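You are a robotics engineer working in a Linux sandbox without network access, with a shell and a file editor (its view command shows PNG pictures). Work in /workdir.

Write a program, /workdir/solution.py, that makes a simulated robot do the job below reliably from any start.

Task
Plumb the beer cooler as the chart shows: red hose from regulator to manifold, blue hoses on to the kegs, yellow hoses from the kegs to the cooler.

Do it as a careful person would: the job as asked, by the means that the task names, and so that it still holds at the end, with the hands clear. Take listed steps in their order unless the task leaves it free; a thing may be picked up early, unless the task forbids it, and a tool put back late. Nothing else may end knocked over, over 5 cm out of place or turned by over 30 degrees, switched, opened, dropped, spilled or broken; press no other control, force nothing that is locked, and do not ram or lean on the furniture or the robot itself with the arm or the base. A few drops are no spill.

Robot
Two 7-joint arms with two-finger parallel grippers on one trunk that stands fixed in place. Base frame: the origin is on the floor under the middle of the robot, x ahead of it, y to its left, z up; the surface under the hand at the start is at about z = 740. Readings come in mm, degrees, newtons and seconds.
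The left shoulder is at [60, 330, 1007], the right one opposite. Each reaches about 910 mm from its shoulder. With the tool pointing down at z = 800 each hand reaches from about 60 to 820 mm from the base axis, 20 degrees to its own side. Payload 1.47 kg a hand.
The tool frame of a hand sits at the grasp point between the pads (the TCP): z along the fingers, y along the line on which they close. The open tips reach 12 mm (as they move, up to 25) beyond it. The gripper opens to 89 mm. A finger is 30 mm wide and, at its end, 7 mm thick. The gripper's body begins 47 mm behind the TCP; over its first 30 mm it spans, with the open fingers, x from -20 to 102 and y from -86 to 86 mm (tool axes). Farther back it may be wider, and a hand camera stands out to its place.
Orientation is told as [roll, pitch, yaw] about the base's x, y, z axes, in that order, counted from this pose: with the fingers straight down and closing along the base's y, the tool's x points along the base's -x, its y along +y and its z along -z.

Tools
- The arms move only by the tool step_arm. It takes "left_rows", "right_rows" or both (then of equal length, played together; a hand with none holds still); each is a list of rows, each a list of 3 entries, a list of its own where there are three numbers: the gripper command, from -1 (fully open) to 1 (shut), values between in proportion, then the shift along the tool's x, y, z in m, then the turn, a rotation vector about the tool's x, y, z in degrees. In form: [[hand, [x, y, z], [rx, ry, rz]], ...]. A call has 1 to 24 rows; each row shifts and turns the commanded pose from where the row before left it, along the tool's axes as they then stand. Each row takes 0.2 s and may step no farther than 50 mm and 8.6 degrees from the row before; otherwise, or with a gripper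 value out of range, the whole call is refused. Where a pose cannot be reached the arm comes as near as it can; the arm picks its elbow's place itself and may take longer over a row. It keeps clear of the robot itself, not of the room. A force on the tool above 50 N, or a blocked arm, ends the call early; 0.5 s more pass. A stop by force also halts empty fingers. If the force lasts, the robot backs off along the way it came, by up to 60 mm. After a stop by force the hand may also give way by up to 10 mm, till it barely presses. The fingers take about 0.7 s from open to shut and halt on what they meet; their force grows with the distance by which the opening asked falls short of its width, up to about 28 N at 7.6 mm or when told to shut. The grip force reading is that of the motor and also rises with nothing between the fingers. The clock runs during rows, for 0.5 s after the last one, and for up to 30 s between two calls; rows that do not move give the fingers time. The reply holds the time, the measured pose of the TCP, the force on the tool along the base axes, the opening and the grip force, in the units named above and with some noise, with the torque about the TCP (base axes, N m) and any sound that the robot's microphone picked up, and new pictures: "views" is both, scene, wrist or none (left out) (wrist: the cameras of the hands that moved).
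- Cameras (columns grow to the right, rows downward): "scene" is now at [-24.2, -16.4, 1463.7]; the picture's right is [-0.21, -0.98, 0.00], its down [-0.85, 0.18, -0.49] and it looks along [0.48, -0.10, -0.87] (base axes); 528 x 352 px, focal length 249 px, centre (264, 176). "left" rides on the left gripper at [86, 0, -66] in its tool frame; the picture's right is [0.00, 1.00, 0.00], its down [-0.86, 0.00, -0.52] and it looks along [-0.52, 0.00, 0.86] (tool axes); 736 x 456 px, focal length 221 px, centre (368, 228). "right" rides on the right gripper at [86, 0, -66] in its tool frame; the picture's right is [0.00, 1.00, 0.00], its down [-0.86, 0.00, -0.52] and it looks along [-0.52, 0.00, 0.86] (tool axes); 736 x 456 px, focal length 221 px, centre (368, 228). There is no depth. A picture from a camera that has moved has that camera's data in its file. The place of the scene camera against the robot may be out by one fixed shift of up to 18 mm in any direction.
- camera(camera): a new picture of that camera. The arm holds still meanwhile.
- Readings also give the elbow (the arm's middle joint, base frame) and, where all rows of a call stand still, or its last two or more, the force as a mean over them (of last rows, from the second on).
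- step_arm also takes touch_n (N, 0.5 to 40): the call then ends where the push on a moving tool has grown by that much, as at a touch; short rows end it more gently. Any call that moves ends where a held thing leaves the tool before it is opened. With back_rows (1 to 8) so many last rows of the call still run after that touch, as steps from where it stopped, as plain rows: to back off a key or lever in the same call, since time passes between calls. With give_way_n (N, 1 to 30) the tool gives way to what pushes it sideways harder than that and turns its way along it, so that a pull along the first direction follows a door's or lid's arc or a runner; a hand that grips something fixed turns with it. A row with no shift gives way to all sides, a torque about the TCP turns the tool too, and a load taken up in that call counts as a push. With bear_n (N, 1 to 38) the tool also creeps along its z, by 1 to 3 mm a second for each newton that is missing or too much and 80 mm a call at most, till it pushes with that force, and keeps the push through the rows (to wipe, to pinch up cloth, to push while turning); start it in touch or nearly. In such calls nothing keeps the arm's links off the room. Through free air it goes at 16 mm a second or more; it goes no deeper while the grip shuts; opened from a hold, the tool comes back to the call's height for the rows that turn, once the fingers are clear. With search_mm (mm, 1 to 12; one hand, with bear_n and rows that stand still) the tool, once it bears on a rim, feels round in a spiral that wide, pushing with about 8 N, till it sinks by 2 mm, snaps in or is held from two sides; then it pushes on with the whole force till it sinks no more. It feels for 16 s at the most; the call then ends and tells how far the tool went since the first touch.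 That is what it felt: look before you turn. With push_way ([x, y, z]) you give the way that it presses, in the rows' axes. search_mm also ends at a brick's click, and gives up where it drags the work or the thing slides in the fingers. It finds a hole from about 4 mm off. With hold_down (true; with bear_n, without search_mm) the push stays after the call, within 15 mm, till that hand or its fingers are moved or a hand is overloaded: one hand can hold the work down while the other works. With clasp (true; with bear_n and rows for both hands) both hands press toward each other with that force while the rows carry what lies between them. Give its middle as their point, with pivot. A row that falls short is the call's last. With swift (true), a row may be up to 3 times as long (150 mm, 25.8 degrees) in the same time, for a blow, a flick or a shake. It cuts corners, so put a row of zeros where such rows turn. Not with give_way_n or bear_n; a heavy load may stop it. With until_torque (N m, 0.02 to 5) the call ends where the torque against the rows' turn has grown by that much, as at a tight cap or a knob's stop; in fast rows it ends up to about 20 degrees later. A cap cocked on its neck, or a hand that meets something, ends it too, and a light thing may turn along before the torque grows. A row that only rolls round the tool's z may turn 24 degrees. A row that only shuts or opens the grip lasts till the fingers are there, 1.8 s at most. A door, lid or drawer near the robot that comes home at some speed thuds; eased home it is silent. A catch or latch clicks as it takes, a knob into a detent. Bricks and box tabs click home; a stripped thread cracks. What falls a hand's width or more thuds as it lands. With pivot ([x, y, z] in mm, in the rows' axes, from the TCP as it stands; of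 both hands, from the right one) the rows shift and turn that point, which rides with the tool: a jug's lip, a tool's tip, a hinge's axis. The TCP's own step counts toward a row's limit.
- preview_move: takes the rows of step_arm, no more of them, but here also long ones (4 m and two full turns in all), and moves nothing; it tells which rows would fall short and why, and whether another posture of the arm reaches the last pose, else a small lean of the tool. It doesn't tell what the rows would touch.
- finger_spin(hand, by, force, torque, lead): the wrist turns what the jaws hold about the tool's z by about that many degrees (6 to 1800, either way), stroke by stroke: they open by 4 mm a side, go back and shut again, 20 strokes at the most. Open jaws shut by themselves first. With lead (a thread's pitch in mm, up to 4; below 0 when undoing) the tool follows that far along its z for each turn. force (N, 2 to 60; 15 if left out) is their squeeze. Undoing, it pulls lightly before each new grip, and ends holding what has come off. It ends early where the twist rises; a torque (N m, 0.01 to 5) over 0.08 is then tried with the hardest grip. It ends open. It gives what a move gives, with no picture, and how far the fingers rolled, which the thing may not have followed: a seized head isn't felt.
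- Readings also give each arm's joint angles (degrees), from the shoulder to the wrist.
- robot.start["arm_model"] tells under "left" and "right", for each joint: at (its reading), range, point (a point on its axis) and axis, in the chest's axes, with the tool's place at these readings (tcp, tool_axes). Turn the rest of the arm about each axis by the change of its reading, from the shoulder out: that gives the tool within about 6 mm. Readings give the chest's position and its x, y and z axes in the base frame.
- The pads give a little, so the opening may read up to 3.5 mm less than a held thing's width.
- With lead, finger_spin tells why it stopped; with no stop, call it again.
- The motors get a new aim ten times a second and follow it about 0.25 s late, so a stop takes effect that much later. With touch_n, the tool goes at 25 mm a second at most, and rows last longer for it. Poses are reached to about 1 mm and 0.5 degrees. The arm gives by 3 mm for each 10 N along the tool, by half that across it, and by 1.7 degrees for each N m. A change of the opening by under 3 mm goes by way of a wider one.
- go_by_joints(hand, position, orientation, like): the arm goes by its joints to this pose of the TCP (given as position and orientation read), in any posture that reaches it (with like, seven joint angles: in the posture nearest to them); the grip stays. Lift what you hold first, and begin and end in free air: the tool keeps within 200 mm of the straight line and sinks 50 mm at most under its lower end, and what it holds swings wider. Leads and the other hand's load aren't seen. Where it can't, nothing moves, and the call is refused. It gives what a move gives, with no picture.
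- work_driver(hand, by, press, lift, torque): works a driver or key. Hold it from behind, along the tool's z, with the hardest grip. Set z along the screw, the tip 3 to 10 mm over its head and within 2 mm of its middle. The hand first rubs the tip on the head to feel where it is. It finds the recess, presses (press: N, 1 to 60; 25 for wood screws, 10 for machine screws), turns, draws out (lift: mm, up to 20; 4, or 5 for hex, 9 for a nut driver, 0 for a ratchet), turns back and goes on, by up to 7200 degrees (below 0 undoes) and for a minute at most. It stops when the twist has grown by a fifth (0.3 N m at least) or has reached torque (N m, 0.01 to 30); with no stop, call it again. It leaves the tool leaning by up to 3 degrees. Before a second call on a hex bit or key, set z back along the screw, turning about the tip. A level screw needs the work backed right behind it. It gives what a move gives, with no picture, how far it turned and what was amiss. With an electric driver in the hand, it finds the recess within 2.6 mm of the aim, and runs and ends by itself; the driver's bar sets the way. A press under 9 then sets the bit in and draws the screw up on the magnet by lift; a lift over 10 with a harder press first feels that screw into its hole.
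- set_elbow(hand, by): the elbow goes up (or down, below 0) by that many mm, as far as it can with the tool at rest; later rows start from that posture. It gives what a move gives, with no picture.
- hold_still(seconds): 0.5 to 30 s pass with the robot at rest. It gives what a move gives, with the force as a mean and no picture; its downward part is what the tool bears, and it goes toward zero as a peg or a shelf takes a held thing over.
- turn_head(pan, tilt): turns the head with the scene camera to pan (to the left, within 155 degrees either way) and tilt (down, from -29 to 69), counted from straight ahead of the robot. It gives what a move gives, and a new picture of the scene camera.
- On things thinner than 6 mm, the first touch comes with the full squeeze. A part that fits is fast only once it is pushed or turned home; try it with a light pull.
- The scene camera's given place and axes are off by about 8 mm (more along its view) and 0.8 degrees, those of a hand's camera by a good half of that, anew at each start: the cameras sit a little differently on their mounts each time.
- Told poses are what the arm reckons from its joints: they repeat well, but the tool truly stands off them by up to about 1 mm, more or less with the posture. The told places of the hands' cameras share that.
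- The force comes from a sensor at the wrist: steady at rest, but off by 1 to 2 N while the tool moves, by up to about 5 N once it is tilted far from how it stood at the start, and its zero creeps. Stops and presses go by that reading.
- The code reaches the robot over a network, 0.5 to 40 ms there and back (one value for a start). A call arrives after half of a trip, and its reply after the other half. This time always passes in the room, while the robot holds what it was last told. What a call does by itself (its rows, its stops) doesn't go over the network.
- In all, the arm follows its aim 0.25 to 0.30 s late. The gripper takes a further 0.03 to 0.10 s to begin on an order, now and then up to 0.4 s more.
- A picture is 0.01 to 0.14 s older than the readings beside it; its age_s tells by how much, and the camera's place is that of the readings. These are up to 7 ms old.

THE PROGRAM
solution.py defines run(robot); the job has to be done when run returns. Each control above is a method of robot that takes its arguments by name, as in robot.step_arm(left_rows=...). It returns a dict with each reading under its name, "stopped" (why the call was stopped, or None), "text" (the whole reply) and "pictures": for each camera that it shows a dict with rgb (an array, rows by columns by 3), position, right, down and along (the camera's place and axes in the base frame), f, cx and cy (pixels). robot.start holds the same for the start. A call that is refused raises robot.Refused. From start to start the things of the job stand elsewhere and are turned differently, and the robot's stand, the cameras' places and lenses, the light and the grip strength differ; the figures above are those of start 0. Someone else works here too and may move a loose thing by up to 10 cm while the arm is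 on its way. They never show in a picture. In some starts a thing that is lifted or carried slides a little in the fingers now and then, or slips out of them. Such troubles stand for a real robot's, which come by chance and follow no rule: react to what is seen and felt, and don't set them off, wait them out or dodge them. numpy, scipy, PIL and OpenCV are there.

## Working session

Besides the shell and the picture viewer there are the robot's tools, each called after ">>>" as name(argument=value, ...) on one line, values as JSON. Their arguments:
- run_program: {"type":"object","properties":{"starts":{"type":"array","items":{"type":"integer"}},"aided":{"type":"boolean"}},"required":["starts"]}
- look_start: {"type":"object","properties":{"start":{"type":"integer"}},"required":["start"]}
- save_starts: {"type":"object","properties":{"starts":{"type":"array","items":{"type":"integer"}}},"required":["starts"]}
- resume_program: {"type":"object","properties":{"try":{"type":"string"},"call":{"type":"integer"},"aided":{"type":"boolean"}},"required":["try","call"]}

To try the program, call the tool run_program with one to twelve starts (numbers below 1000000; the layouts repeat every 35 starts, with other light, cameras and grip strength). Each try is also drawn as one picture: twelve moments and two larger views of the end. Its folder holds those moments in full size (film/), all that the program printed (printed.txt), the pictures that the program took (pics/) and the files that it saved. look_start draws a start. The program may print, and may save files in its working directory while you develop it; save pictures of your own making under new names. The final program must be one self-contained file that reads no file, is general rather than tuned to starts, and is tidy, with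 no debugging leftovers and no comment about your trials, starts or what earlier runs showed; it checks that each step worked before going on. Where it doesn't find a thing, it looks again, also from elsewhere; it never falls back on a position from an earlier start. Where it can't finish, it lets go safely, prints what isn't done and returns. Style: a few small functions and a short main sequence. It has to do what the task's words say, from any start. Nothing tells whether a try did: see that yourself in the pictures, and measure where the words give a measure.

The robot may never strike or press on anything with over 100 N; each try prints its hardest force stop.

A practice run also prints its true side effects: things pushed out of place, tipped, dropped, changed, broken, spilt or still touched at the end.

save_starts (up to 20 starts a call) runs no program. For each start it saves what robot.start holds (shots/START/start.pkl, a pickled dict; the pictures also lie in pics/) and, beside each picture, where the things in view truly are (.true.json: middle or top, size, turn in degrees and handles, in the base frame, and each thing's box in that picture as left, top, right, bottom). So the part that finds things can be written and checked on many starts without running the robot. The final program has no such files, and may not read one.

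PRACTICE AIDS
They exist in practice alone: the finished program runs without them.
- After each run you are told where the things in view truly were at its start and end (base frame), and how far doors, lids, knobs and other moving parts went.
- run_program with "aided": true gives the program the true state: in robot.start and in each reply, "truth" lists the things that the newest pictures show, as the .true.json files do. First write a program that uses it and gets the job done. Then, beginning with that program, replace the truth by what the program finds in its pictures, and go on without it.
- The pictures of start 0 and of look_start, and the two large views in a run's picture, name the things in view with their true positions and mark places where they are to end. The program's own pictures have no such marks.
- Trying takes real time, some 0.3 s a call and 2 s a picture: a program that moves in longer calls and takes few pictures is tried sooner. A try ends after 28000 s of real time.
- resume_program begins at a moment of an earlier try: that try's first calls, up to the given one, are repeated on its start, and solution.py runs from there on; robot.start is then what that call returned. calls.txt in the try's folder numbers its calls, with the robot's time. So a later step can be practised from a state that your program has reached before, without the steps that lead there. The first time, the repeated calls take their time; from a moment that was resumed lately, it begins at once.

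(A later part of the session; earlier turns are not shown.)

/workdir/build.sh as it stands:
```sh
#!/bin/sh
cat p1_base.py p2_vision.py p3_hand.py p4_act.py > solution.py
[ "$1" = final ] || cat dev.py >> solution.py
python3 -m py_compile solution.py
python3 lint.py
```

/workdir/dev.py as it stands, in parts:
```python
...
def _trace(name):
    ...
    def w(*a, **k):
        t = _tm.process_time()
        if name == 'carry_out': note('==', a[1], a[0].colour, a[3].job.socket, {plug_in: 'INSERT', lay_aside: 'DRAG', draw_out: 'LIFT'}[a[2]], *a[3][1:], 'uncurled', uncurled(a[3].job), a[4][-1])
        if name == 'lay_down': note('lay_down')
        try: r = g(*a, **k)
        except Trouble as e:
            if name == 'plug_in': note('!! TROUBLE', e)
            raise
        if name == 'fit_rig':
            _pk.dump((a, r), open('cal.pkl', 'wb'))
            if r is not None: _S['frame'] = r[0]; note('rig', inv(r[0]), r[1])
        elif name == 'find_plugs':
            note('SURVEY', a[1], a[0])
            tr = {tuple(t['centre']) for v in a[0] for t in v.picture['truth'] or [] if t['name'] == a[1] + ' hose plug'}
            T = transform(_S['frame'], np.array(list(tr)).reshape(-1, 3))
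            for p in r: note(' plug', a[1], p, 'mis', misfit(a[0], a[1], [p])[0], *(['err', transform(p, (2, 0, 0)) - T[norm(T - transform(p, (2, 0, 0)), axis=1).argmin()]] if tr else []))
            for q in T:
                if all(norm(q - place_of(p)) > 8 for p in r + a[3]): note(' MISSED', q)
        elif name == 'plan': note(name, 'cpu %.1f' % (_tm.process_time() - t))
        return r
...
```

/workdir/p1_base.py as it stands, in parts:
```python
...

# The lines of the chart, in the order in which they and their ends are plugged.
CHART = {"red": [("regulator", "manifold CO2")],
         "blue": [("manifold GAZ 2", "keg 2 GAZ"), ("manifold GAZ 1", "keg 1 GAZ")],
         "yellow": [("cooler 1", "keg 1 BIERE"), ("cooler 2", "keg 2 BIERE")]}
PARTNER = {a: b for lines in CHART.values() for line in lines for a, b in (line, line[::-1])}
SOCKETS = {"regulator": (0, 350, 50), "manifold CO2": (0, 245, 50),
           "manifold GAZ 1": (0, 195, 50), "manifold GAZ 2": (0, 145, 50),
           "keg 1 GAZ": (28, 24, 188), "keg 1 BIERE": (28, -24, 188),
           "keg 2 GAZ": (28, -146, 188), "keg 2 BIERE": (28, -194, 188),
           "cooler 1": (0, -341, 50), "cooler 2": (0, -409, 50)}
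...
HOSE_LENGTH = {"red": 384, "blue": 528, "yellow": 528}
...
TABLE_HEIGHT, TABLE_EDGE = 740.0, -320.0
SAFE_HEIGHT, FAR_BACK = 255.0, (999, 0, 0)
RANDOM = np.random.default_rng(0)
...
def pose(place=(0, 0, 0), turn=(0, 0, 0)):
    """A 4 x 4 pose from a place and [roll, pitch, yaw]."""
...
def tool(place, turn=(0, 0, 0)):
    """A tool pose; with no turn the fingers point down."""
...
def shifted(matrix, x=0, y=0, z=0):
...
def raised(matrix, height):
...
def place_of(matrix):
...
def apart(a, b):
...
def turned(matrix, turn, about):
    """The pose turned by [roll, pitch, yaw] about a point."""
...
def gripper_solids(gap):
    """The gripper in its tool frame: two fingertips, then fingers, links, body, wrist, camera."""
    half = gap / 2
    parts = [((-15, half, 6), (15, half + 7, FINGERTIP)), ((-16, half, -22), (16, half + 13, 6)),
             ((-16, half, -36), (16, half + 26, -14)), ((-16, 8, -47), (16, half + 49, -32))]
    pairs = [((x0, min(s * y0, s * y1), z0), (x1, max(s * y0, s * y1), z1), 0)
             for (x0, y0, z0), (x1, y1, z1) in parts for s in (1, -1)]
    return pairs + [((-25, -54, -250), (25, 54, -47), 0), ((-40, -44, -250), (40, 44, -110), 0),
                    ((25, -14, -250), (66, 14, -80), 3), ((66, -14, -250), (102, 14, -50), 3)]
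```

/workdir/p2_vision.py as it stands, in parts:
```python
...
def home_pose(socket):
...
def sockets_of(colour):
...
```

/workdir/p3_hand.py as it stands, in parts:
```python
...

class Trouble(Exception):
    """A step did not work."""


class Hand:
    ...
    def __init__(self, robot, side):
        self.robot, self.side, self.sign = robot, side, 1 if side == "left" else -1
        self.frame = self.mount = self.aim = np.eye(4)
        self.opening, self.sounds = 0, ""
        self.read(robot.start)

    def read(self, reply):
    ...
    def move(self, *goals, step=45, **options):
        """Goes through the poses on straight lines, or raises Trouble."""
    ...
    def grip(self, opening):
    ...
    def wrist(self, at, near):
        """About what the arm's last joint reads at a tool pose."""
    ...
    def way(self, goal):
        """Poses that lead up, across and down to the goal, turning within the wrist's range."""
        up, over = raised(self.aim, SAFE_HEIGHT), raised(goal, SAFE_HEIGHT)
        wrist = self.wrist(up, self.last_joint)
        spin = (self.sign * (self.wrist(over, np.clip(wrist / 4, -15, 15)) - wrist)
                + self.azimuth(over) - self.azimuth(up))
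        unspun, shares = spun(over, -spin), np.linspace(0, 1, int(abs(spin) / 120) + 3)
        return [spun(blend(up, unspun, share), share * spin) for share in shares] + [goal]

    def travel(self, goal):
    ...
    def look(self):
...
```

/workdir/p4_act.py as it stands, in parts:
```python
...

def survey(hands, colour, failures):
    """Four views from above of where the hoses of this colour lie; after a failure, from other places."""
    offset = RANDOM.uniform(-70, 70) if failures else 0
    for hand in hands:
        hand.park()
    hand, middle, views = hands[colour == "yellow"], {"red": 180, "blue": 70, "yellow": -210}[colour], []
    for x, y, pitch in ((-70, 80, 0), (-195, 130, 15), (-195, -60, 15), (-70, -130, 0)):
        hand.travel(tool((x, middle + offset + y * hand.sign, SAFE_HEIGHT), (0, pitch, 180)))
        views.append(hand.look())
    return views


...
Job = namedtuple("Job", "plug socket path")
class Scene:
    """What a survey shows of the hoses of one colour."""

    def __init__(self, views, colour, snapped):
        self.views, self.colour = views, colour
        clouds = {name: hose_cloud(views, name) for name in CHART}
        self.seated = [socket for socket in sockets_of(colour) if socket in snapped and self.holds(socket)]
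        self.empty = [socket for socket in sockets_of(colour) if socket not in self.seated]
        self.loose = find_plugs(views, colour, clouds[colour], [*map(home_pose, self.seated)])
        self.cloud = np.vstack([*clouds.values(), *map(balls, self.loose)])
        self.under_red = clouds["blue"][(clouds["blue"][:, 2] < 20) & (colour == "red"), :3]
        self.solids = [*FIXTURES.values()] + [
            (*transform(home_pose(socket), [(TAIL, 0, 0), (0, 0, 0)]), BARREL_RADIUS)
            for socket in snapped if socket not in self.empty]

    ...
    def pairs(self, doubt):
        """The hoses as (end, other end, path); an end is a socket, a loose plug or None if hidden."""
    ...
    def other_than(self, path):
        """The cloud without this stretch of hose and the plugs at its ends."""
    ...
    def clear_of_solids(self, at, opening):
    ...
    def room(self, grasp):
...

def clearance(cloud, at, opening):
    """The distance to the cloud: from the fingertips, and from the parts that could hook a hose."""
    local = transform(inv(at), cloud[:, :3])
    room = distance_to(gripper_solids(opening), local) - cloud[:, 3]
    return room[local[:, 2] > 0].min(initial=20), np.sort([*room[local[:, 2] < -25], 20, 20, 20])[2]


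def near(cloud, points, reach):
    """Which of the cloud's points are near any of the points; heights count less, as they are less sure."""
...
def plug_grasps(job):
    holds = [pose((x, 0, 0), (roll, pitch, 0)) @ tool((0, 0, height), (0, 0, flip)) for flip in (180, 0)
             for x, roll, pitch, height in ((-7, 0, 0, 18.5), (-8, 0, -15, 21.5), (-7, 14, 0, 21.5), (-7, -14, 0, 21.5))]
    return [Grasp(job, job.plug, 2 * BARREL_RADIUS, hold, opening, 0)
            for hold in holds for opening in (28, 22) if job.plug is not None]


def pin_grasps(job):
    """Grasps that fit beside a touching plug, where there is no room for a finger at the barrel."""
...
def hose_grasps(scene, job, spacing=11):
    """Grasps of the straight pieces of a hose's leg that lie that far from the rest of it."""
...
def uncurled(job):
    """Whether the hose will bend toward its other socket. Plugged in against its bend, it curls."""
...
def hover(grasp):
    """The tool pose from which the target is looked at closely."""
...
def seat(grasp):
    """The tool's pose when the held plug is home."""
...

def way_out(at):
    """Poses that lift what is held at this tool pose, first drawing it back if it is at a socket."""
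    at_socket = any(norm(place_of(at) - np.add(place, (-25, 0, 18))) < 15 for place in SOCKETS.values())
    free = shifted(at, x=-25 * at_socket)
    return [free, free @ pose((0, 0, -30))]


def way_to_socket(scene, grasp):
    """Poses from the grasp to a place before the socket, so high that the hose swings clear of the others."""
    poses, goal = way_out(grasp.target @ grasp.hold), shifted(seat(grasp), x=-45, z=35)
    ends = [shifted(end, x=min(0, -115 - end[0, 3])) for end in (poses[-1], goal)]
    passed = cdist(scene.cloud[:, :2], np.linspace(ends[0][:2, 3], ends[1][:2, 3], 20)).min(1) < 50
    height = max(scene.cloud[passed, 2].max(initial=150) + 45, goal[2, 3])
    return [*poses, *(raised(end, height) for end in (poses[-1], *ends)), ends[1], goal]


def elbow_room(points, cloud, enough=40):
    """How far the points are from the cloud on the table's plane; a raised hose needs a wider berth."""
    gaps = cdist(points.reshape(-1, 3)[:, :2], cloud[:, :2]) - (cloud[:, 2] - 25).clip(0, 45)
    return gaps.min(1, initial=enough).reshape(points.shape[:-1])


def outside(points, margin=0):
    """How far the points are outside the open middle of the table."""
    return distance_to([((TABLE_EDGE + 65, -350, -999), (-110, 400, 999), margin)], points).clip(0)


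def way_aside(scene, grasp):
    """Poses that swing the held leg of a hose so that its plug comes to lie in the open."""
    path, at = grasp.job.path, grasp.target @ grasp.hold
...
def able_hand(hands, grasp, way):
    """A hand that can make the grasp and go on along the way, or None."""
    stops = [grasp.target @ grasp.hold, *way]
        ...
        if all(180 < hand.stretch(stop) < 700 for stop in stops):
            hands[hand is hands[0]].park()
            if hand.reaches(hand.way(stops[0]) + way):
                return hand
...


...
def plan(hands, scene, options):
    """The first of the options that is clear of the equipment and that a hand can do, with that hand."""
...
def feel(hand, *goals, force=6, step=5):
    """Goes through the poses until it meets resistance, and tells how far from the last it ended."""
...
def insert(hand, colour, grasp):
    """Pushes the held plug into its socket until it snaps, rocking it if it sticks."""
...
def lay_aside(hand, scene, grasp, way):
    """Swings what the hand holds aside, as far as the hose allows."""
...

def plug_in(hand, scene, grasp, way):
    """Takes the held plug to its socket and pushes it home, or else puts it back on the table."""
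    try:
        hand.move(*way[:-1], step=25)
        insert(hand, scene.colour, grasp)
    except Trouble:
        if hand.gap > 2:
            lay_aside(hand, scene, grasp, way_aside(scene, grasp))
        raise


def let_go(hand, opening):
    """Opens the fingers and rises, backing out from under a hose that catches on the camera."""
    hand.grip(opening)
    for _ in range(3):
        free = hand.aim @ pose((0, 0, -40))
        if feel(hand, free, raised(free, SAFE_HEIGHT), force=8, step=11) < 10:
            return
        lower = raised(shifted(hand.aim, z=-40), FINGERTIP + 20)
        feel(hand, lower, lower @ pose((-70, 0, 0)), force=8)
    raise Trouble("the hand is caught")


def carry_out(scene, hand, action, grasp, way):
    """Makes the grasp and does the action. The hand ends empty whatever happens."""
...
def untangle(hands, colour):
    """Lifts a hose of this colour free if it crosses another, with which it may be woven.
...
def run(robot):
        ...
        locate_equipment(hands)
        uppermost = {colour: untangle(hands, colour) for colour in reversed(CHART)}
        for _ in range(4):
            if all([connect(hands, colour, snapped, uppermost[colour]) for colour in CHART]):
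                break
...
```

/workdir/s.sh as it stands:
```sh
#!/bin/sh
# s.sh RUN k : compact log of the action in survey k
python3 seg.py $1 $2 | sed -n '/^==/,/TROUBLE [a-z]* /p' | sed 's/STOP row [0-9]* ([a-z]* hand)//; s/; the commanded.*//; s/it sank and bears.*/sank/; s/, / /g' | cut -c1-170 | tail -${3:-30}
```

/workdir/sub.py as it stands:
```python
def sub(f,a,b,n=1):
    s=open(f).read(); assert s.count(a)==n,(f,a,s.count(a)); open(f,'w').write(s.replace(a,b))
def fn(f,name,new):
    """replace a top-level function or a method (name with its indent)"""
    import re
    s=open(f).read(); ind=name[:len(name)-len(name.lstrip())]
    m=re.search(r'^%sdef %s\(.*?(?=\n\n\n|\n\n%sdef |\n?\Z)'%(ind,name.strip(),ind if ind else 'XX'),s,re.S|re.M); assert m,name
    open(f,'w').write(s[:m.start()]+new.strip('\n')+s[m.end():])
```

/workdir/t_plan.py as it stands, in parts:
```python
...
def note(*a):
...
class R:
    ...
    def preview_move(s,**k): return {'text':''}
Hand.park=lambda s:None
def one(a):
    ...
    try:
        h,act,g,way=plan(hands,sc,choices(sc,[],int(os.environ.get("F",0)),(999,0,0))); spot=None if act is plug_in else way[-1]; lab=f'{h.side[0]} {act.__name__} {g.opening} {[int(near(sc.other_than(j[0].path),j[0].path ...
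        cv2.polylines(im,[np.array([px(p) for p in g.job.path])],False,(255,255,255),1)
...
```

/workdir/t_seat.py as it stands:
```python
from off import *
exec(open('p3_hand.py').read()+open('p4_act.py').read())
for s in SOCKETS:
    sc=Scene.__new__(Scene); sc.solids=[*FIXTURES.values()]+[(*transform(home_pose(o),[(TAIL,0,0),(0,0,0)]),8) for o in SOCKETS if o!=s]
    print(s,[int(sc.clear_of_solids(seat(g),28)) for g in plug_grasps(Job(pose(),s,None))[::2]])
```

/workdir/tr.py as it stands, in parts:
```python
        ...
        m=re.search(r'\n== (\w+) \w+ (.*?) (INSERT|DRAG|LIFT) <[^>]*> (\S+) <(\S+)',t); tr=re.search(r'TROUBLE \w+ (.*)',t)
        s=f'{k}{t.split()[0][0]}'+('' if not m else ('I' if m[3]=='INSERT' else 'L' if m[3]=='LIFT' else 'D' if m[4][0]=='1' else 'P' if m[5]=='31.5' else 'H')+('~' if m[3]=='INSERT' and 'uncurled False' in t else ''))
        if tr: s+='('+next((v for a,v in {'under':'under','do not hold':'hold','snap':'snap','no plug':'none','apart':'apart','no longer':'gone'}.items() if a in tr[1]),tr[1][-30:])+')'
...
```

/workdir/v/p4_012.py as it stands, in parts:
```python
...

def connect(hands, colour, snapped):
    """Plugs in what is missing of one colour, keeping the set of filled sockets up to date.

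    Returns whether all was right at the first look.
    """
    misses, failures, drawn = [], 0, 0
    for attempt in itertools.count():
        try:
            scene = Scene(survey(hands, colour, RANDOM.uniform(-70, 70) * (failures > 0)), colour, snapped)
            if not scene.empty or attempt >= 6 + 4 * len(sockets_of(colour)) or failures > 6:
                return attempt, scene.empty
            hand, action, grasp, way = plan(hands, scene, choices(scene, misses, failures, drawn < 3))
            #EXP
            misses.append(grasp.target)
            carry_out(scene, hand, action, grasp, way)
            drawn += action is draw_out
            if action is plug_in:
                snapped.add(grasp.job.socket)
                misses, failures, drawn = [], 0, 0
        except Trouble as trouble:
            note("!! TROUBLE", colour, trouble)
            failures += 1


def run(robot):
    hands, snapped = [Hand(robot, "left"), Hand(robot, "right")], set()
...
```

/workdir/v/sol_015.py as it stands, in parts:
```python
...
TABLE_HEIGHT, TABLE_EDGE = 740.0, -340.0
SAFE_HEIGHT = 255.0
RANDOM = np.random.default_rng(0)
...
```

>>> run_program(starts=[9], aided=true)

```text
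start 9: the program ran to its end; ended at 153 s after 89 calls; force stops 0; side effects: set blue hose b is still touched; picture: runs/019_start9/film.png
truly, at the start (base frame, mm): red hose middle [461.0, 100.0, 744.0]; red hose plug middle [396.0, -1.0, 748.0], turned -10.0 degrees; red hose plug middle [432.0, -23.0, 748.0], turned 131.0 degrees; blue hose middle [322.0, 26.0, 744.0]; blue hose plug middle [332.0, -132.0, 748.0], turned 164.0 degrees; blue hose plug middle [373.0, -124.0, 748.0], turned 48.0 degrees; blue hose middle [238.0, 59.0, 744.0]; blue hose plug middle [206.0, -96.0, 748.0], turned 149.0 degrees; blue hose plug middle [248.0, -99.0, 748.0], turned 33.0 degrees; yellow hose middle [356.0, -410.0, 744.0]; yellow hose plug middle [342.0, -252.0, 748.0], turned 22.0 degrees; yellow hose plug middle [384.0, -254.0, 748.0], turned 122.0 degrees; yellow hose middle [267.0, -405.0, 744.0]; yellow hose plug middle [238.0, -249.0, 748.0], turned 27.0 degrees; yellow hose plug middle [280.0, -247.0, 748.0], turned 127.0 degrees
truly, at the end (base frame, mm): red hose middle [461.0, 100.0, 744.0]; red hose plug middle [396.0, -1.0, 748.0], turned -10.0 degrees; red hose plug middle [432.0, -23.0, 748.0], turned 131.0 degrees; blue hose middle [269.0, 42.0, 767.0]; blue hose plug middle [317.0, -132.0, 748.0], turned -155.0 degrees; blue hose plug middle [442.0, 45.0, 824.0], turned 95.0 degrees; blue hose middle [237.0, 59.0, 744.0]; blue hose plug middle [206.0, -96.0, 748.0], turned 156.0 degrees; blue hose plug middle [248.0, -99.0, 748.0], turned 66.0 degrees; yellow hose middle [356.0, -410.0, 744.0]; yellow hose plug middle [342.0, -252.0, 748.0], turned 22.0 degrees; yellow hose plug middle [384.0, -254.0, 748.0], turned 122.0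 degrees; yellow hose middle [267.0, -405.0, 744.0]; yellow hose plug middle [238.0, -249.0, 748.0], turned 27.0 degrees; yellow hose plug middle [280.0, -247.0, 748.0], turned 127.0 degrees
```

```bash
cd /workdir && ./build.sh; grep -E "^(T|==|rig)" runs/019_start9/log.txt
```

```text
rig <498.9 -100.0 740.0|0.0 0.0 -0.0> [<-4.5 -0.6 0.4|0.0 -0.1 -0.2> <-5.6 -1.1 -2.5|-0.0 -0.4 0.7>]
T <-128.7 -14.9 199.8|0.1 0.2 101.0> [-155.0, 93.0, 58.0] [-180.0, -79.0, 8.0] [-127.0, -24.0, 181.0] [-261.0, 159.0, 4.0] [-293.0, 4.0, 8.0] [-251.0, 1.0, 8.0]
T <-128.9 -16.1 299.7|0.1 0.2 101.0> [-155.0, 84.0, 129.0] [-183.0, -82.0, 11.0] [-127.0, -25.0, 281.0] [-261.0, 159.0, 4.0] [-293.0, 4.0, 8.0] [-251.0, 1.0, 8.0]
T <-128.8 -16.0 379.8|0.1 0.3 101.0> [-151.0, 75.0, 185.0] [-186.0, -74.0, 14.0] [-127.0, -25.0, 361.0] [-261.0, 159.0, 4.0] [-293.0, 4.0, 8.0] [-251.0, 1.0, 8.0]
T <-128.2 -16.6 460.0|0.1 0.3 101.0> [-141.0, 96.0, 255.0] [-208.0, 30.0, 23.0] [-126.0, -25.0, 441.0] [-261.0, 159.0, 4.0] [-293.0, 4.0, 8.0] [-251.0, 1.0, 8.0]
T <-111.4 144.4 460.3|-0.1 0.3 179.7> [-223.0, 149.0, 250.0] [-217.0, 35.0, 22.0] [-102.0, 144.0, 441.0] [-261.0, 159.0, 4.0] [-293.0, 4.0, 8.0] [-251.0, 1.0, 8.0]
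T <-111.2 145.2 380.7|-0.2 -0.2 -179.8> [-238.0, 172.0, 201.0] [-220.0, 39.0, 17.0] [-102.0, 146.0, 362.0] [-261.0, 159.0, 4.0] [-293.0, 4.0, 8.0] [-251.0, 1.0, 8.0]
T <-111.1 145.5 299.9|0.2 0.1 -179.8> [-229.0, 133.0, 124.0] [-189.0, -48.0, 10.0] [-102.0, 146.0, 281.0] [-261.0, 159.0, 4.0] [-293.0, 4.0, 8.0] [-251.0, 1.0, 8.0]
T <-111.6 145.1 200.3|-0.1 -0.1 179.7> [-235.0, 139.0, 64.0] [-191.0, -47.0, 8.0] [-102.0, 145.0, 181.0] [-261.0, 159.0, 4.0] [-293.0, 4.0, 8.0] [-251.0, 1.0, 8.0]
T <-110.7 145.4 109.9|-0.2 0.1 -179.8> [-247.0, 131.0, 43.0] [-199.0, -50.0, 8.0] [-101.0, 146.0, 91.0] [-261.0, 159.0, 4.0] [-293.0, 4.0, 8.0] [-251.0, 1.0, 8.0]
T <-65.8 145.0 103.3|-0.1 0.1 -179.9> [-230.0, 142.0, 27.0] [-182.0, -32.0, 8.0] [-57.0, 145.0, 84.0] [-262.0, 159.0, 4.0] [-293.0, 4.0, 8.0] [-251.0, 1.0, 8.0]
```

View /workdir/runs/019_start9/hang.png

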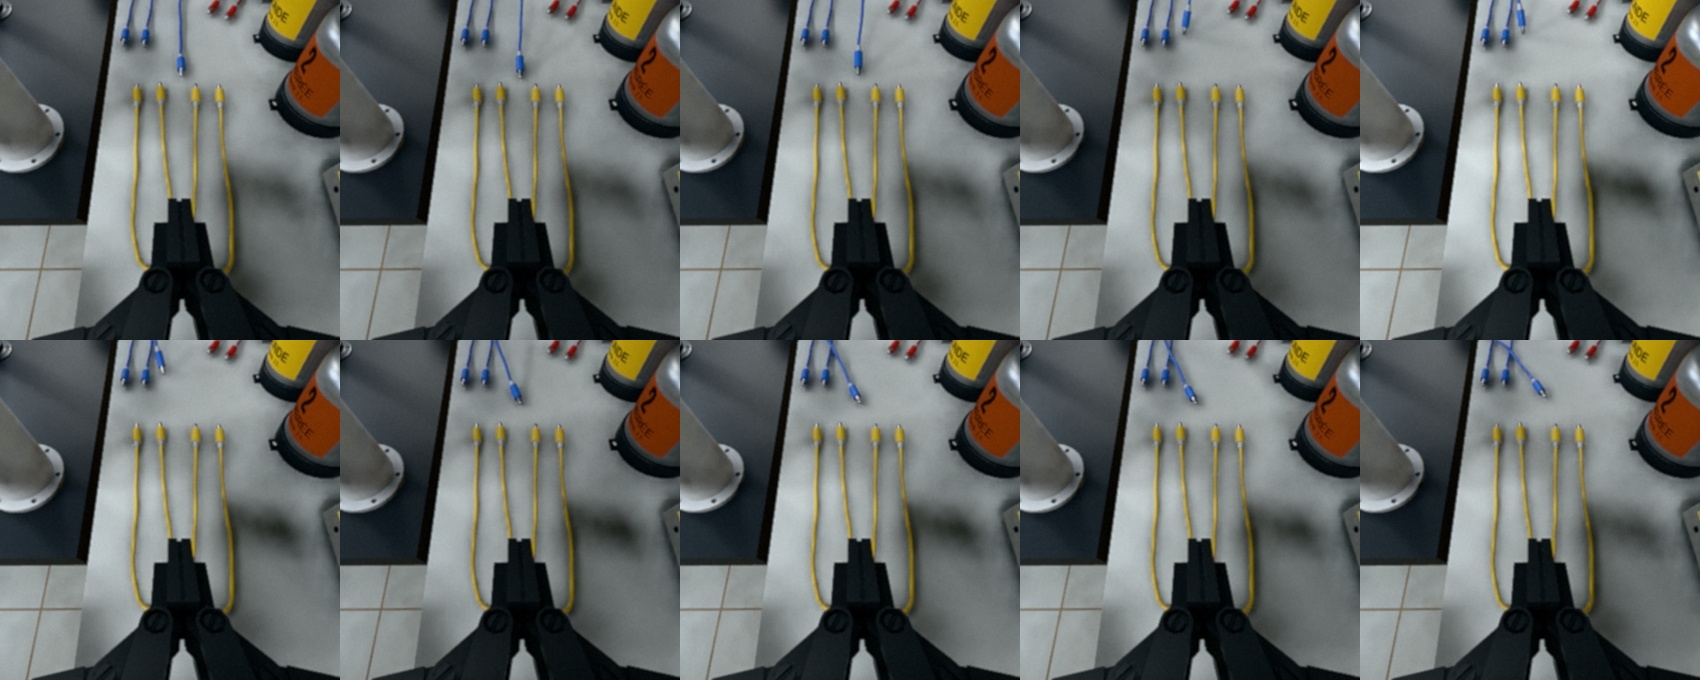

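```bash
cd /workdir
./s.sh 018_start69 12 6; ./s.sh 018_start69 13 7;  ./s.sh 018_start49 8 12 | head -5; ./s.sh 018_start49 9 12 | head -5; ./s.sh 018_start49 13 8; ./s.sh 018_start56 18 20 | head -10; grep -h "left the\|leaves\|slip" runs/01[58]*/log.txt | wc -l
```

```text
   #307 t745 R 1 <-265.3 36.9 52.3|-0.0 0.3 91.9> F [0.4 0.1 0.6] gap 28.1 J [-90 145 139]
   #308 t747 R 6 touch_n <-265.9 37.3 26.4|0.0 -0.1 91.8> F [0.1 -0.2 0.2] gap 28.1 J [-94 150 134]
   #309 t753 R 1 <-265.9 37.4 26.4|0.0 -0.1 91.8> F [0.1 -0.6 -0.2] gap 23.2 J [-94 150 134]
   #310 t754 R 1 <-265.9 37.4 26.4|0.0 -0.1 91.8> F [-0.1 -0.6 0.0] gap 27.5 J [-94 150 134]
   #311 t763 R 22 touch_n <-265.6 36.4 255.5|-0.1 -0.2 91.9> F [0.1 0.0 0.0] gap 27.5 J [-93 151 151]
!! TROUBLE blue the fingers do not hold it
   #327 t799 R 2 touch_n <-268.0 37.4 52.2|0.1 0.2 88.3> F [0.3 0.0 0.7] gap 0.0 J [-90 146 143]
   #328 t800 R 1 <-268.3 37.3 51.8|-0.4 0.3 88.3> F [0.3 -0.1 0.6] gap 28.1 J [-90 146 144]
   #329 t802 R 6 touch_n <-269.0 37.4 26.2|-0.1 0.0 88.3> F [0.4 0.2 0.6] gap 28.1 J [-90 147 138]
   #330 t807 R 1 <-269.0 37.4 26.7|-0.1 0.0 88.3> F [0.2 -0.2 2.0] gap 22.9 J [-90 147 138]
   #331 t808 R 1 <-269.0 37.3 26.6|-0.1 0.0 88.3> F [-0.1 -0.2 0.6] gap 27.5 J [-90 147 138]
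   #332 t818 R 22 touch_n <-269.3 36.9 255.6|-0.1 -0.1 88.4> F [0.4 -0.3 0.2] gap 27.5 J [-91 150 155]
!! TROUBLE blue the fingers do not hold it
== left red manifold CO2 INSERT <-15.5 351.0 8.0|0.0 0.0 0.6> 16.00 <-13.6 0.0 20.8|0.0 -15.0 0.0> 28 0 uncurled True <-27.6 245.0 70.8|0.0 -15.0 0.0>
   #198 t478 L 24 <-34.7 336.4 254.3|0.0 -14.5 -6.9> F [-0.2 0.4 0.8] gap 0.0 J [-87 65 130]
   #199 t479 L 5 <-32.5 350.4 100.1|-0.1 -15.1 0.4> F [-0.6 0.4 1.0] gap 0.0 J [-104 95 125]
close [0.27] [0.05] moved <1.8 -0.0 0.0|0.0 0.3 -0.5>
   #201 t482 L 2 touch_n <-34.3 351.7 79.0|-0.1 -15.1 0.4> F [-1.8 0.3 3.8] gap 0.0 J [-108 100 122] : touch
== left red manifold CO2 DRAG <-15.5 351.0 8.0|-0.0 -0.0 0.3> 16.00 <-13.6 0.0 20.8|0.0 -15.0 0.0> 28 0 uncurled True <-172.7 161.1 58.8|0.0 -15.0 -76.5>
   #217 t524 L 24 <-34.6 339.4 254.2|0.3 -14.5 -7.3> F [-0.5 0.1 0.8] gap 0.0 J [-139 134 175]
   #218 t526 L 5 <-33.1 351.3 100.1|-0.1 -15.0 0.3> F [-0.7 0.4 0.9] gap 0.0 J [-148 139 160]
close [0.21] [0.05] moved <-0.7 0.1 -0.0|0.0 0.5 0.5>
   #220 t528 L 2 touch_n <-34.1 352.1 79.2|-0.2 -15.0 0.7> F [-2.0 0.9 4.1] gap 0.0 J [-142 135 151] : touch
== left red manifold CO2 DRAG <-75.5 335.0 8.2|0.0 0.0 14.3> 6.00 <0.0 0.0 16.8|0.0 0.0 0.0> 20 8 uncurled True <-179.8 214.0 55.0|0.0 0.0 -83.4>
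   #294 t714 L 24 <-62.3 296.2 255.1|-0.1 -0.2 -14.6> F [-0.2 1.0 -0.1] gap 0.0 J [-121 124 175]
   #295 t716 L 8 <-62.6 318.7 254.5|-0.4 0.1 -0.8> F [-0.3 1.0 0.6] gap 0.0 J [-175 170 175] SHORT
   #296 t717 L 1 <-62.6 318.7 254.7|-0.4 0.1 -0.8> F [-0.1 0.7 0.1] gap 20.0 J [-175 170 175]
   #297 t719 L 5 touch_n <-62.3 319.5 295.1|-0.4 0.1 -0.8> F [-0.3 0.8 0.1] gap 20.0 J [-173 168 175]
!! TROUBLE red the arm fell short
== right yellow cooler 2 INSERT <-237.8 -113.9 8.0|0.0 0.0 100.3> 16.00 <-7.0 0.0 18.5|0.0 0.0 0.0> 28 0 uncurled True <-21.0 -409.0 68.5|0.0 0.0 0.0>
   #434 t1031 R 15 <-239.8 -107.2 96.8|0.1 0.4 100.4> F [-0.3 0.3 0.6] gap 0.0 J [-91 143 143]
close [0.04] [0.04] moved <0.2 1.6 -0.0|0.0 0.2 -0.3>
   #436 t1034 R 2 touch_n <-237.8 -121.0 52.1|0.1 0.3 99.9> F [-0.6 -0.2 0.2] gap 0.0 J [-89 139 139]
   #437 t1035 R 1 <-237.8 -121.0 52.1|0.1 0.3 99.9> F [-0.9 0.1 0.5] gap 28.1 J [-89 139 139]
   #438 t1037 R 6 touch_n <-238.0 -121.7 26.5|0.1 0.4 99.9> F [-0.6 0.1 1.0] gap 28.1 J [-85 137 133]
   #439 t1038 R 1 <-238.0 -121.8 26.5|0.1 0.3 99.9> F [-0.5 -0.1 0.9] gap 16.0 J [-85 137 133]
   #440 t1043 R 24 <-117.6 -401.3 194.2|0.4 0.1 4.0> F [-0.6 0.0 0.4] gap 16.0 J [-175 171 175] SHORT
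   #441 t1044 R 6 <-116.3 -406.5 172.0|1.1 0.1 2.8> F [-0.1 0.0 0.6] gap 16.0 J [-174 169 175] SHORT
   #442 t1050 R 24 touch_n <-146.3 -327.3 201.5|0.7 -0.3 26.3> F [-0.4 -0.1 0.3] gap 16.0 J [-150 161 173]
2
```

```bash
cd /workdir && cp p4_act.py v/p4_018.py && python3 - <<'EOF'
from sub import *
import re
def rm(f,name):
    s=open(f).read(); m=re.search(r'^def %s\(.*?\n\n\n'%name,s,re.S|re.M); assert m,name; open(f,'w').write(s[:m.start()]+s[m.end():])
f='p3_hand.py'
sub(f,'''class Trouble(Exception):''','''# Two ways to hold the elbow outward. The second leaves room to follow a wrist that twists far.
POSTURES = ([-126, 79, 137, 136, -46, 112, 24], [54, -79, -43, 136, -46, 112, 24])


class Trouble(Exception):''')
sub(f,'self.opening, self.sounds = 0, ""','self.opening, self.sounds, self.posture = 0, "", None')
sub(f,'np.clip(wrist / 4, -15, 15)','np.clip(wrist / 4, -25, -5)')
fn(f,'    reaches','''
    def reaches(self, first, *rest):
        """Whether the arm can travel to the first pose and go on. It takes up the posture that suits."""
        wrists = [self.last_joint]
        for passed in (*self.way(first), *rest):
            wrists.append(self.wrist(passed, wrists[-1]))
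        if max(map(abs, wrists)) > 212:
            return False
        if (posture := POSTURES[int(max(wrists) > 140)]) != self.posture:
            self.park(posture)
        rows = self.rows([self.aim, *self.way(first), *rest])
        return "fall short" not in self.robot.preview_move(**{self.side + "_rows": rows})["text"]
''')
fn(f,'    park','''
    def park(self, posture=POSTURES[0]):
        """Goes out of the other arm's way."""
        place, turn = [290, 480 * self.sign, 1030], [0, 0, 180]
        if apart(self.pose, self.frame @ tool(place)) > 10 or posture != self.posture:
            with suppress(Trouble):
                self.travel(self.frame @ tool(place, turn))
            with suppress(self.robot.Refused):
                self.read(self.robot.go_by_joints(hand=self.side, position=place, orientation=turn, like=posture))
        self.opening, self.posture = 0, posture
''')
sub('p1_base.py','SAFE_HEIGHT, FAR_BACK = 255.0, (999, 0, 0)','SAFE_HEIGHT = 255.0')
sub('p1_base.py','((-40, -44, -250), (40, 44, -110), 0)','((-46, -44, -250), (46, 44, -110), 0)')
sub('p1_base.py','''# The lines of the chart, in the order in which they and their ends are plugged.
CHART = {"red": [("regulator", "manifold CO2")],
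         "blue": [("manifold GAZ 2", "keg 2 GAZ"), ("manifold GAZ 1", "keg 1 GAZ")],
         "yellow": [("cooler 1", "keg 1 BIERE"), ("cooler 2", "keg 2 BIERE")]}''','''# The lines of the chart, in the order in which they are plugged.
CHART = {"red": [("regulator", "manifold CO2")],
         "blue": [("manifold GAZ 2", "keg 2 GAZ"), ("manifold GAZ 1", "keg 1 GAZ")],
         "yellow": [("keg 1 BIERE", "cooler 1"), ("keg 2 BIERE", "cooler 2")]}''')
f='p4_act.py'
for n in 'untangle lifts way_clear crossings tangled draw_out uncurled'.split(): rm(f,n)
sub(f,'''        self.under_red = clouds["blue"][(clouds["blue"][:, 2] < 20) & (colour == "red"), :3]\n''','')
sub(f,'self.views, self.colour = views, colour','self.views, self.colour, self.snapped = views, colour, snapped')
fn(f,'    jobs','''
    def jobs(self, tries):
        """For each unfinished hose its possible next jobs: a begun hose first, then the hindmost.

        If the free plug of a begun hose stays out of sight, that hose is begun anew.
        """
        free = [line for line in CHART[self.colour] if {*line} <= {*self.empty}]
        begun, fresh = [], []
        for end, other, path in self.pairs(6 - 2 * tries):
            if not isinstance(end, str) and free:
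                socket = max(free[0], key=lambda name: SOCKETS[name][1] * handedness(path, self.colour))
                fresh.append([Job(end, socket, path), Job(other, PARTNER[socket], path[::-1])])
            elif isinstance(end, str) and not isinstance(other, str) and PARTNER[end] in self.empty:
                anew = [Job(home_pose(end), end, path)] * (other is None and tries > 1)
                begun.append(anew + [Job(other, PARTNER[end], path[::-1])])
        return begun + sorted(fresh, key=lambda jobs: -jobs[0].path[:, 0].max())
''')
sub(f,'''def clearance(cloud''','''def handedness(path, colour):
    """Above 0 if the hose's hairpin bend turns left. Plugged in against its bend, a hose curls."""
    bend = path[HOSE_LENGTH[colour] // 12 - 14:][:31]
    return np.cross(bend, np.roll(bend, -1, 0))[:, 2].sum()


def clearance(cloud''')
fn(f,'merit','''
def at_socket(at):
    """Whether a plug, or the tool that holds it, is at one of the sockets."""
    return any(norm(place_of(at) - np.add(place, (-20, 0, 10))) < 22 for place in SOCKETS.values())


def merit(grasp):
    """How good a grasp is, apart from its room. Plugs in a socket or at the table's edge are urgent."""
    value = grasp.opening / 8 + grasp.hold[0, 0] / 2 - 8 * norm(grasp.hold[:2, 2]) - grasp.index / 4
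    urgency = 10 * at_socket(grasp.target) + np.interp(grasp.target[0, 3] - TABLE_EDGE, (0, 40), (6, 0))
    return value + (urgency + 4 * grasp.job.socket.startswith("keg")) * (grasp.index == 0)
''')
fn(f,'ranked','''
def ranked(scene, grasps, misses, squeeze):
    """The grasps that have room, the best first."""
    scored = []
    for grasp in grasps:
        low, high = scene.room(grasp)
        missed = sum(apart(miss, grasp.target @ grasp.hold) < 15 for miss in misses)
        if low > -squeeze and high > 2 and missed < 2:
            scored.append((merit(grasp) + min(low, 4) + min(high, 15) / 8 - 3 * missed, grasp))
    for _, grasp in sorted(scored, key=lambda entry: -entry[0]):
        at = grasp.target @ grasp.hold
        stages = (at, grasp.opening), (at @ pose((0, 0, -26)), 0), (hover(grasp), 0)
        if all(scene.clear_of_solids(*stage) for stage in stages):
            note('  option', at, grasp.opening, scene.room(grasp))
            yield grasp
''')
fn(f,'way_out','''
def way_out(at):
    """Poses that lift what is held at this tool pose, first drawing it back if it is at a socket."""
    free = shifted(at, x=-25 * at_socket(at))
    return [free, free @ pose((0, 0, -30))]
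''')
fn(f,'way_to_socket','''
def way_to_socket(scene, grasp):
    """The poses that lift a plug, and those that then bring it before its socket.

    A hose's first plug goes so high that the hose slides out from among the others and hangs free.
    """
    start, goal = way_out(grasp.target @ grasp.hold)[-1], shifted(seat(grasp), x=-45, z=35)
    if PARTNER[grasp.job.socket] in scene.empty:
        top = np.array([-160, (start[1, 3] + goal[1, 3]) / 2, HOSE_LENGTH[scene.colour] - 45])
        tops = [shifted(end, *top - place_of(end)) for end in (start, goal)]
        return [raised(start, .6 * top[2]), tops[0]], [tops[1], goal]
    ends = [shifted(end, x=min(0, -115 - end[0, 3])) for end in (start, goal)]
    passed = cdist(scene.cloud[:, :2], np.linspace(ends[0][:2, 3], ends[1][:2, 3], 20)).min(1) < 50
    height = max(scene.cloud[passed, 2].max(initial=150) + 45, goal[2, 3])
    return [raised(start, height)], [raised(ends[0], height), raised(ends[1], height), ends[1], goal]


def way_home(scene, grasp):
    """All the poses of plugging in, with the rocking at the socket and the way up from there."""
    (lift, carry), home = way_to_socket(scene, grasp), seat(grasp)
    return [*lift, *carry, home, turned(home, (0, 12, 0), SOCKETS[grasp.job.socket]), raised(home, SAFE_HEIGHT)]
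''')
sub(f,'hand.reaches(hand.way(stops[0]) + way)','hand.reaches(*stops)')
fn(f,'choices','''
def choices(scene, misses, tries):
    """Yields (action, grasp, way) for what could be done next, the most useful first.

    The more tries have been in vain, the more hoses and the tighter grasps are considered.
    """
    for jobs in scene.jobs(tries)[:1 + tries // 3]:
        grasps = [grasp for job in jobs for grasp in plug_grasps(job)]
        for grasp in ranked(scene, grasps, misses, 1 + tries / 2):
            yield plug_in, grasp, way_home(scene, grasp)
        grasps += [grasp for job in jobs for grasp in pin_grasps(job) + hose_grasps(scene, job, 11 - 1.5 * tries)]
        for grasp in ranked(scene, grasps, misses, 1 + tries / 2):
            yield lay_aside, grasp, way_aside(scene, grasp)
''')
fn(f,'plug_in','''
def plug_in(hand, scene, grasp, way):
    """Takes the held plug to its socket and pushes it home, or else puts it back on the table."""
    lift, carry = way_to_socket(scene, grasp)
    scene.snapped.discard(grasp.job.socket)
    try:
        hand.move(*way_out(hand.aim), step=10)
        hand.move(*lift, step=20, touch_n=10)
        hand.move(*carry, step=20)
        insert(hand, scene.colour, grasp)
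    except Trouble:
        if hand.gap > 2:
            lay_aside(hand, scene, grasp, way_aside(scene, grasp))
        raise
    scene.snapped.add(grasp.job.socket)
''')
fn(f,'let_go','''
def let_go(hand, opening):
    """Opens the fingers and rises, backing out from under a hose that catches on the camera."""
    hand.grip(opening)
    free = shifted(hand.aim @ pose((0, 0, -35)), x=-10 * at_socket(hand.aim))
    for here, there in itertools.pairwise(free @ pose((-back, 0, 0)) for back in (0, 0, 60, 120)):
        feel(hand, here, there, raised(there, SAFE_HEIGHT), force=8, step=11)
        if not hand.stopped:
            return
''')
fn(f,'connect','''
def connect(hands, colour, snapped):
    """Plugs in hoses of one colour until all their plugs are seen to be home.

    Returns whether they were so at the first look.
    """
    misses, tries = [], 0
    for attempt in range(12 + 6 * len(sockets_of(colour))):
        try:
            scene = Scene(survey(hands, colour, tries), colour, snapped)
            if not scene.empty:
                return attempt == 0
            hand, action, grasp, way = plan(hands, scene, choices(scene, misses, tries))
            misses.append(grasp.target @ grasp.hold)
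            carry_out(scene, hand, action, grasp, way)
            if action is plug_in:
                misses, tries = [], 0
                continue
        except Trouble as trouble:
            note("!! TROUBLE", colour, trouble)
        tries += 1
        if tries > 14:
            break
    raise Trouble(f"the {colour} plugs could not all be put home")
''')
sub(f,'''        uppermost = {colour: untangle(hands, colour) for colour in reversed(CHART)}\n''','')
sub(f,'snapped, uppermost[colour])','snapped)')
sub(f,'def survey(hands, colour, failures):','def survey(hands, colour, tries):'); sub(f,'if failures else 0','if tries else 0'); sub(f,'after a failure, from','on later tries, from')
sub('dev.py',", draw_out: 'LIFT'",''); sub('dev.py',"'uncurled', uncurled(a[3].job), a[4][-1]","a[4][-1]")
sub('t_seat.py','int(sc.clear_of_solids(seat(g),28))','int(sc.clear_of_solids(seat(g),28))+int(sc.clear_of_solids(turned(seat(g),(0,12,0),SOCKETS[s]),28))')
sub('t_plan.py',',(999,0,0))); spot',')); spot'); sub('t_plan.py',' {[int(near(sc.other_than(j[0].path),j[0].path,13).sum()) for j in sc.jobs(0,(999,0,0)) if len(j)>1]}',' {g.job.socket}'); sub('t_plan.py','lambda s:None','lambda s,p=0:None')
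sub('tr.py',"('I' if m[3]=='INSERT'","(('K' if m[2][0]=='k' else 'I') if m[3]=='INSERT'")
EOF
./build.sh; python3 t_seat.py; python3 - <<'EOF'
import glob,re,collections
C=collections.defaultdict(list)
for f in glob.glob('runs/01[1-8]*/log.txt'):
    for t in open(f).read().split('SURVEY')[1:]:
        m=re.search(r'\n== \w+ \w+ (\w+).*? INSERT <[^>]*> \S+ <[^|]*\|(\S+) (\S+) (\S+)>',t)
        if m and '\ndepth' in t: C[abs(round(float(m[2]))),abs(round(float(m[3])))].append((t.count('\nwiggle')>0,'did not snap' in t))
for k,v in C.items(): print(k,len(v),'wiggled',sum(a for a,b in v),'no snap',sum(b for a,b in v))
EOF
grep -H "left the\|leaves\|slip" runs/01[1-8]*/log.txt | cut -c1-260
```

```text
regulator [1, 2, 1, 1, 1, 2, 1, 1]
manifold CO2 [1, 2, 1, 1, 1, 2, 1, 1]
manifold GAZ 1 [1, 2, 1, 1, 1, 2, 1, 1]
manifold GAZ 2 [1, 2, 1, 1, 1, 2, 1, 1]
keg 1 GAZ [1, 2, 1, 1, 1, 2, 1, 1]
keg 1 BIERE [1, 2, 1, 1, 1, 2, 1, 1]
keg 2 GAZ [1, 2, 1, 1, 1, 2, 1, 1]
keg 2 BIERE [1, 2, 1, 1, 1, 2, 1, 1]
cooler 1 [0, 0, 0, 0, 1, 2, 1, 1]
cooler 2 [0, 0, 0, 0, 1, 2, 1, 1]
(0, 0) 156 wiggled 2 no snap 0
(14, 0) 43 wiggled 2 no snap 2
(0, 15) 17 wiggled 3 no snap 1
runs/011_start0/log.txt:   #396 t803 L 4 bear_n search_mm <-1.2 27.6 207.2|0.0 5.0 -179.9> F [-0.1, 0.1, -0.6] gap 0.0 J [92, -62, 22] HEARD thud STOP stopped in row 4 (left hand): the held thing left the tool; the commanded pose is now the measured one [6.20 
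runs/018_start45/log.txt:   #402 t935 R 13 touch_n <-280.5 152.7 157.5|1.0 0.3 -111.2> F [0.4, -0.7, 0.4] gap 19.6 J [6, 69, 19] STOP stopped in row 5 (right hand): the held thing left the tool; the commanded pose is now the measured one
runs/018_start49/log.txt:   #260 t623 L 20 touch_n <-82.3 352.4 55.9|0.3 -0.6 -11.5> F [-0.5, 1.6, 3.2] gap 20.4 J [-112, 104, 124] STOP stopped in row 3 (left hand): the held thing left the tool; the commanded pose is now the measured one
```

```bash
cd /workdir && python3 - <<'EOF'
from sub import *
f='p4_act.py'
sub(f,'(-8, 0, -15, 21.5)','(-7, 0, -9, 20)')
fn(f,'way_home','''
def way_home(scene, grasp):
    """All the poses of plugging in, and the way up of a tool that the push has tilted."""
    (lift, carry), home = way_to_socket(scene, grasp), seat(grasp)
    tilted = turned(home, (0, 10, 0), SOCKETS[grasp.job.socket])
    return [*lift, *carry, home, shifted(tilted, z=40), raised(home, SAFE_HEIGHT)]
''')
sub('t_seat.py','turned(seat(g),(0,12,0),SOCKETS[s])','shifted(turned(seat(g),(0,10,0),SOCKETS[s]),z=40)')
EOF
./build.sh; python3 t_seat.py | tail -4;  python3 t_seat.py | head -1; export OMP_NUM_THREADS=1; python3 t_plan.py 018_start49 0 2 3 22; cp solution.py v/sol_020.py
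```

```text
keg 2 GAZ [2, 2, 2, 2, 2, 2, 2, 2]
keg 2 BIERE [2, 2, 2, 2, 2, 2, 2, 2]
cooler 1 [0, 0, 0, 0, 1, 2, 1, 1]
cooler 2 [0, 0, 0, 0, 1, 2, 1, 1]
regulator [2, 2, 2, 2, 2, 2, 2, 2]
49 0 l plug_in 28 keg 1 BIERE | 49 3 l plug_in 28 regulator | 49 2 r plug_in 28 keg 2 GAZ | 49 22 r lay_aside 20 keg 1 BIERE | 4
```

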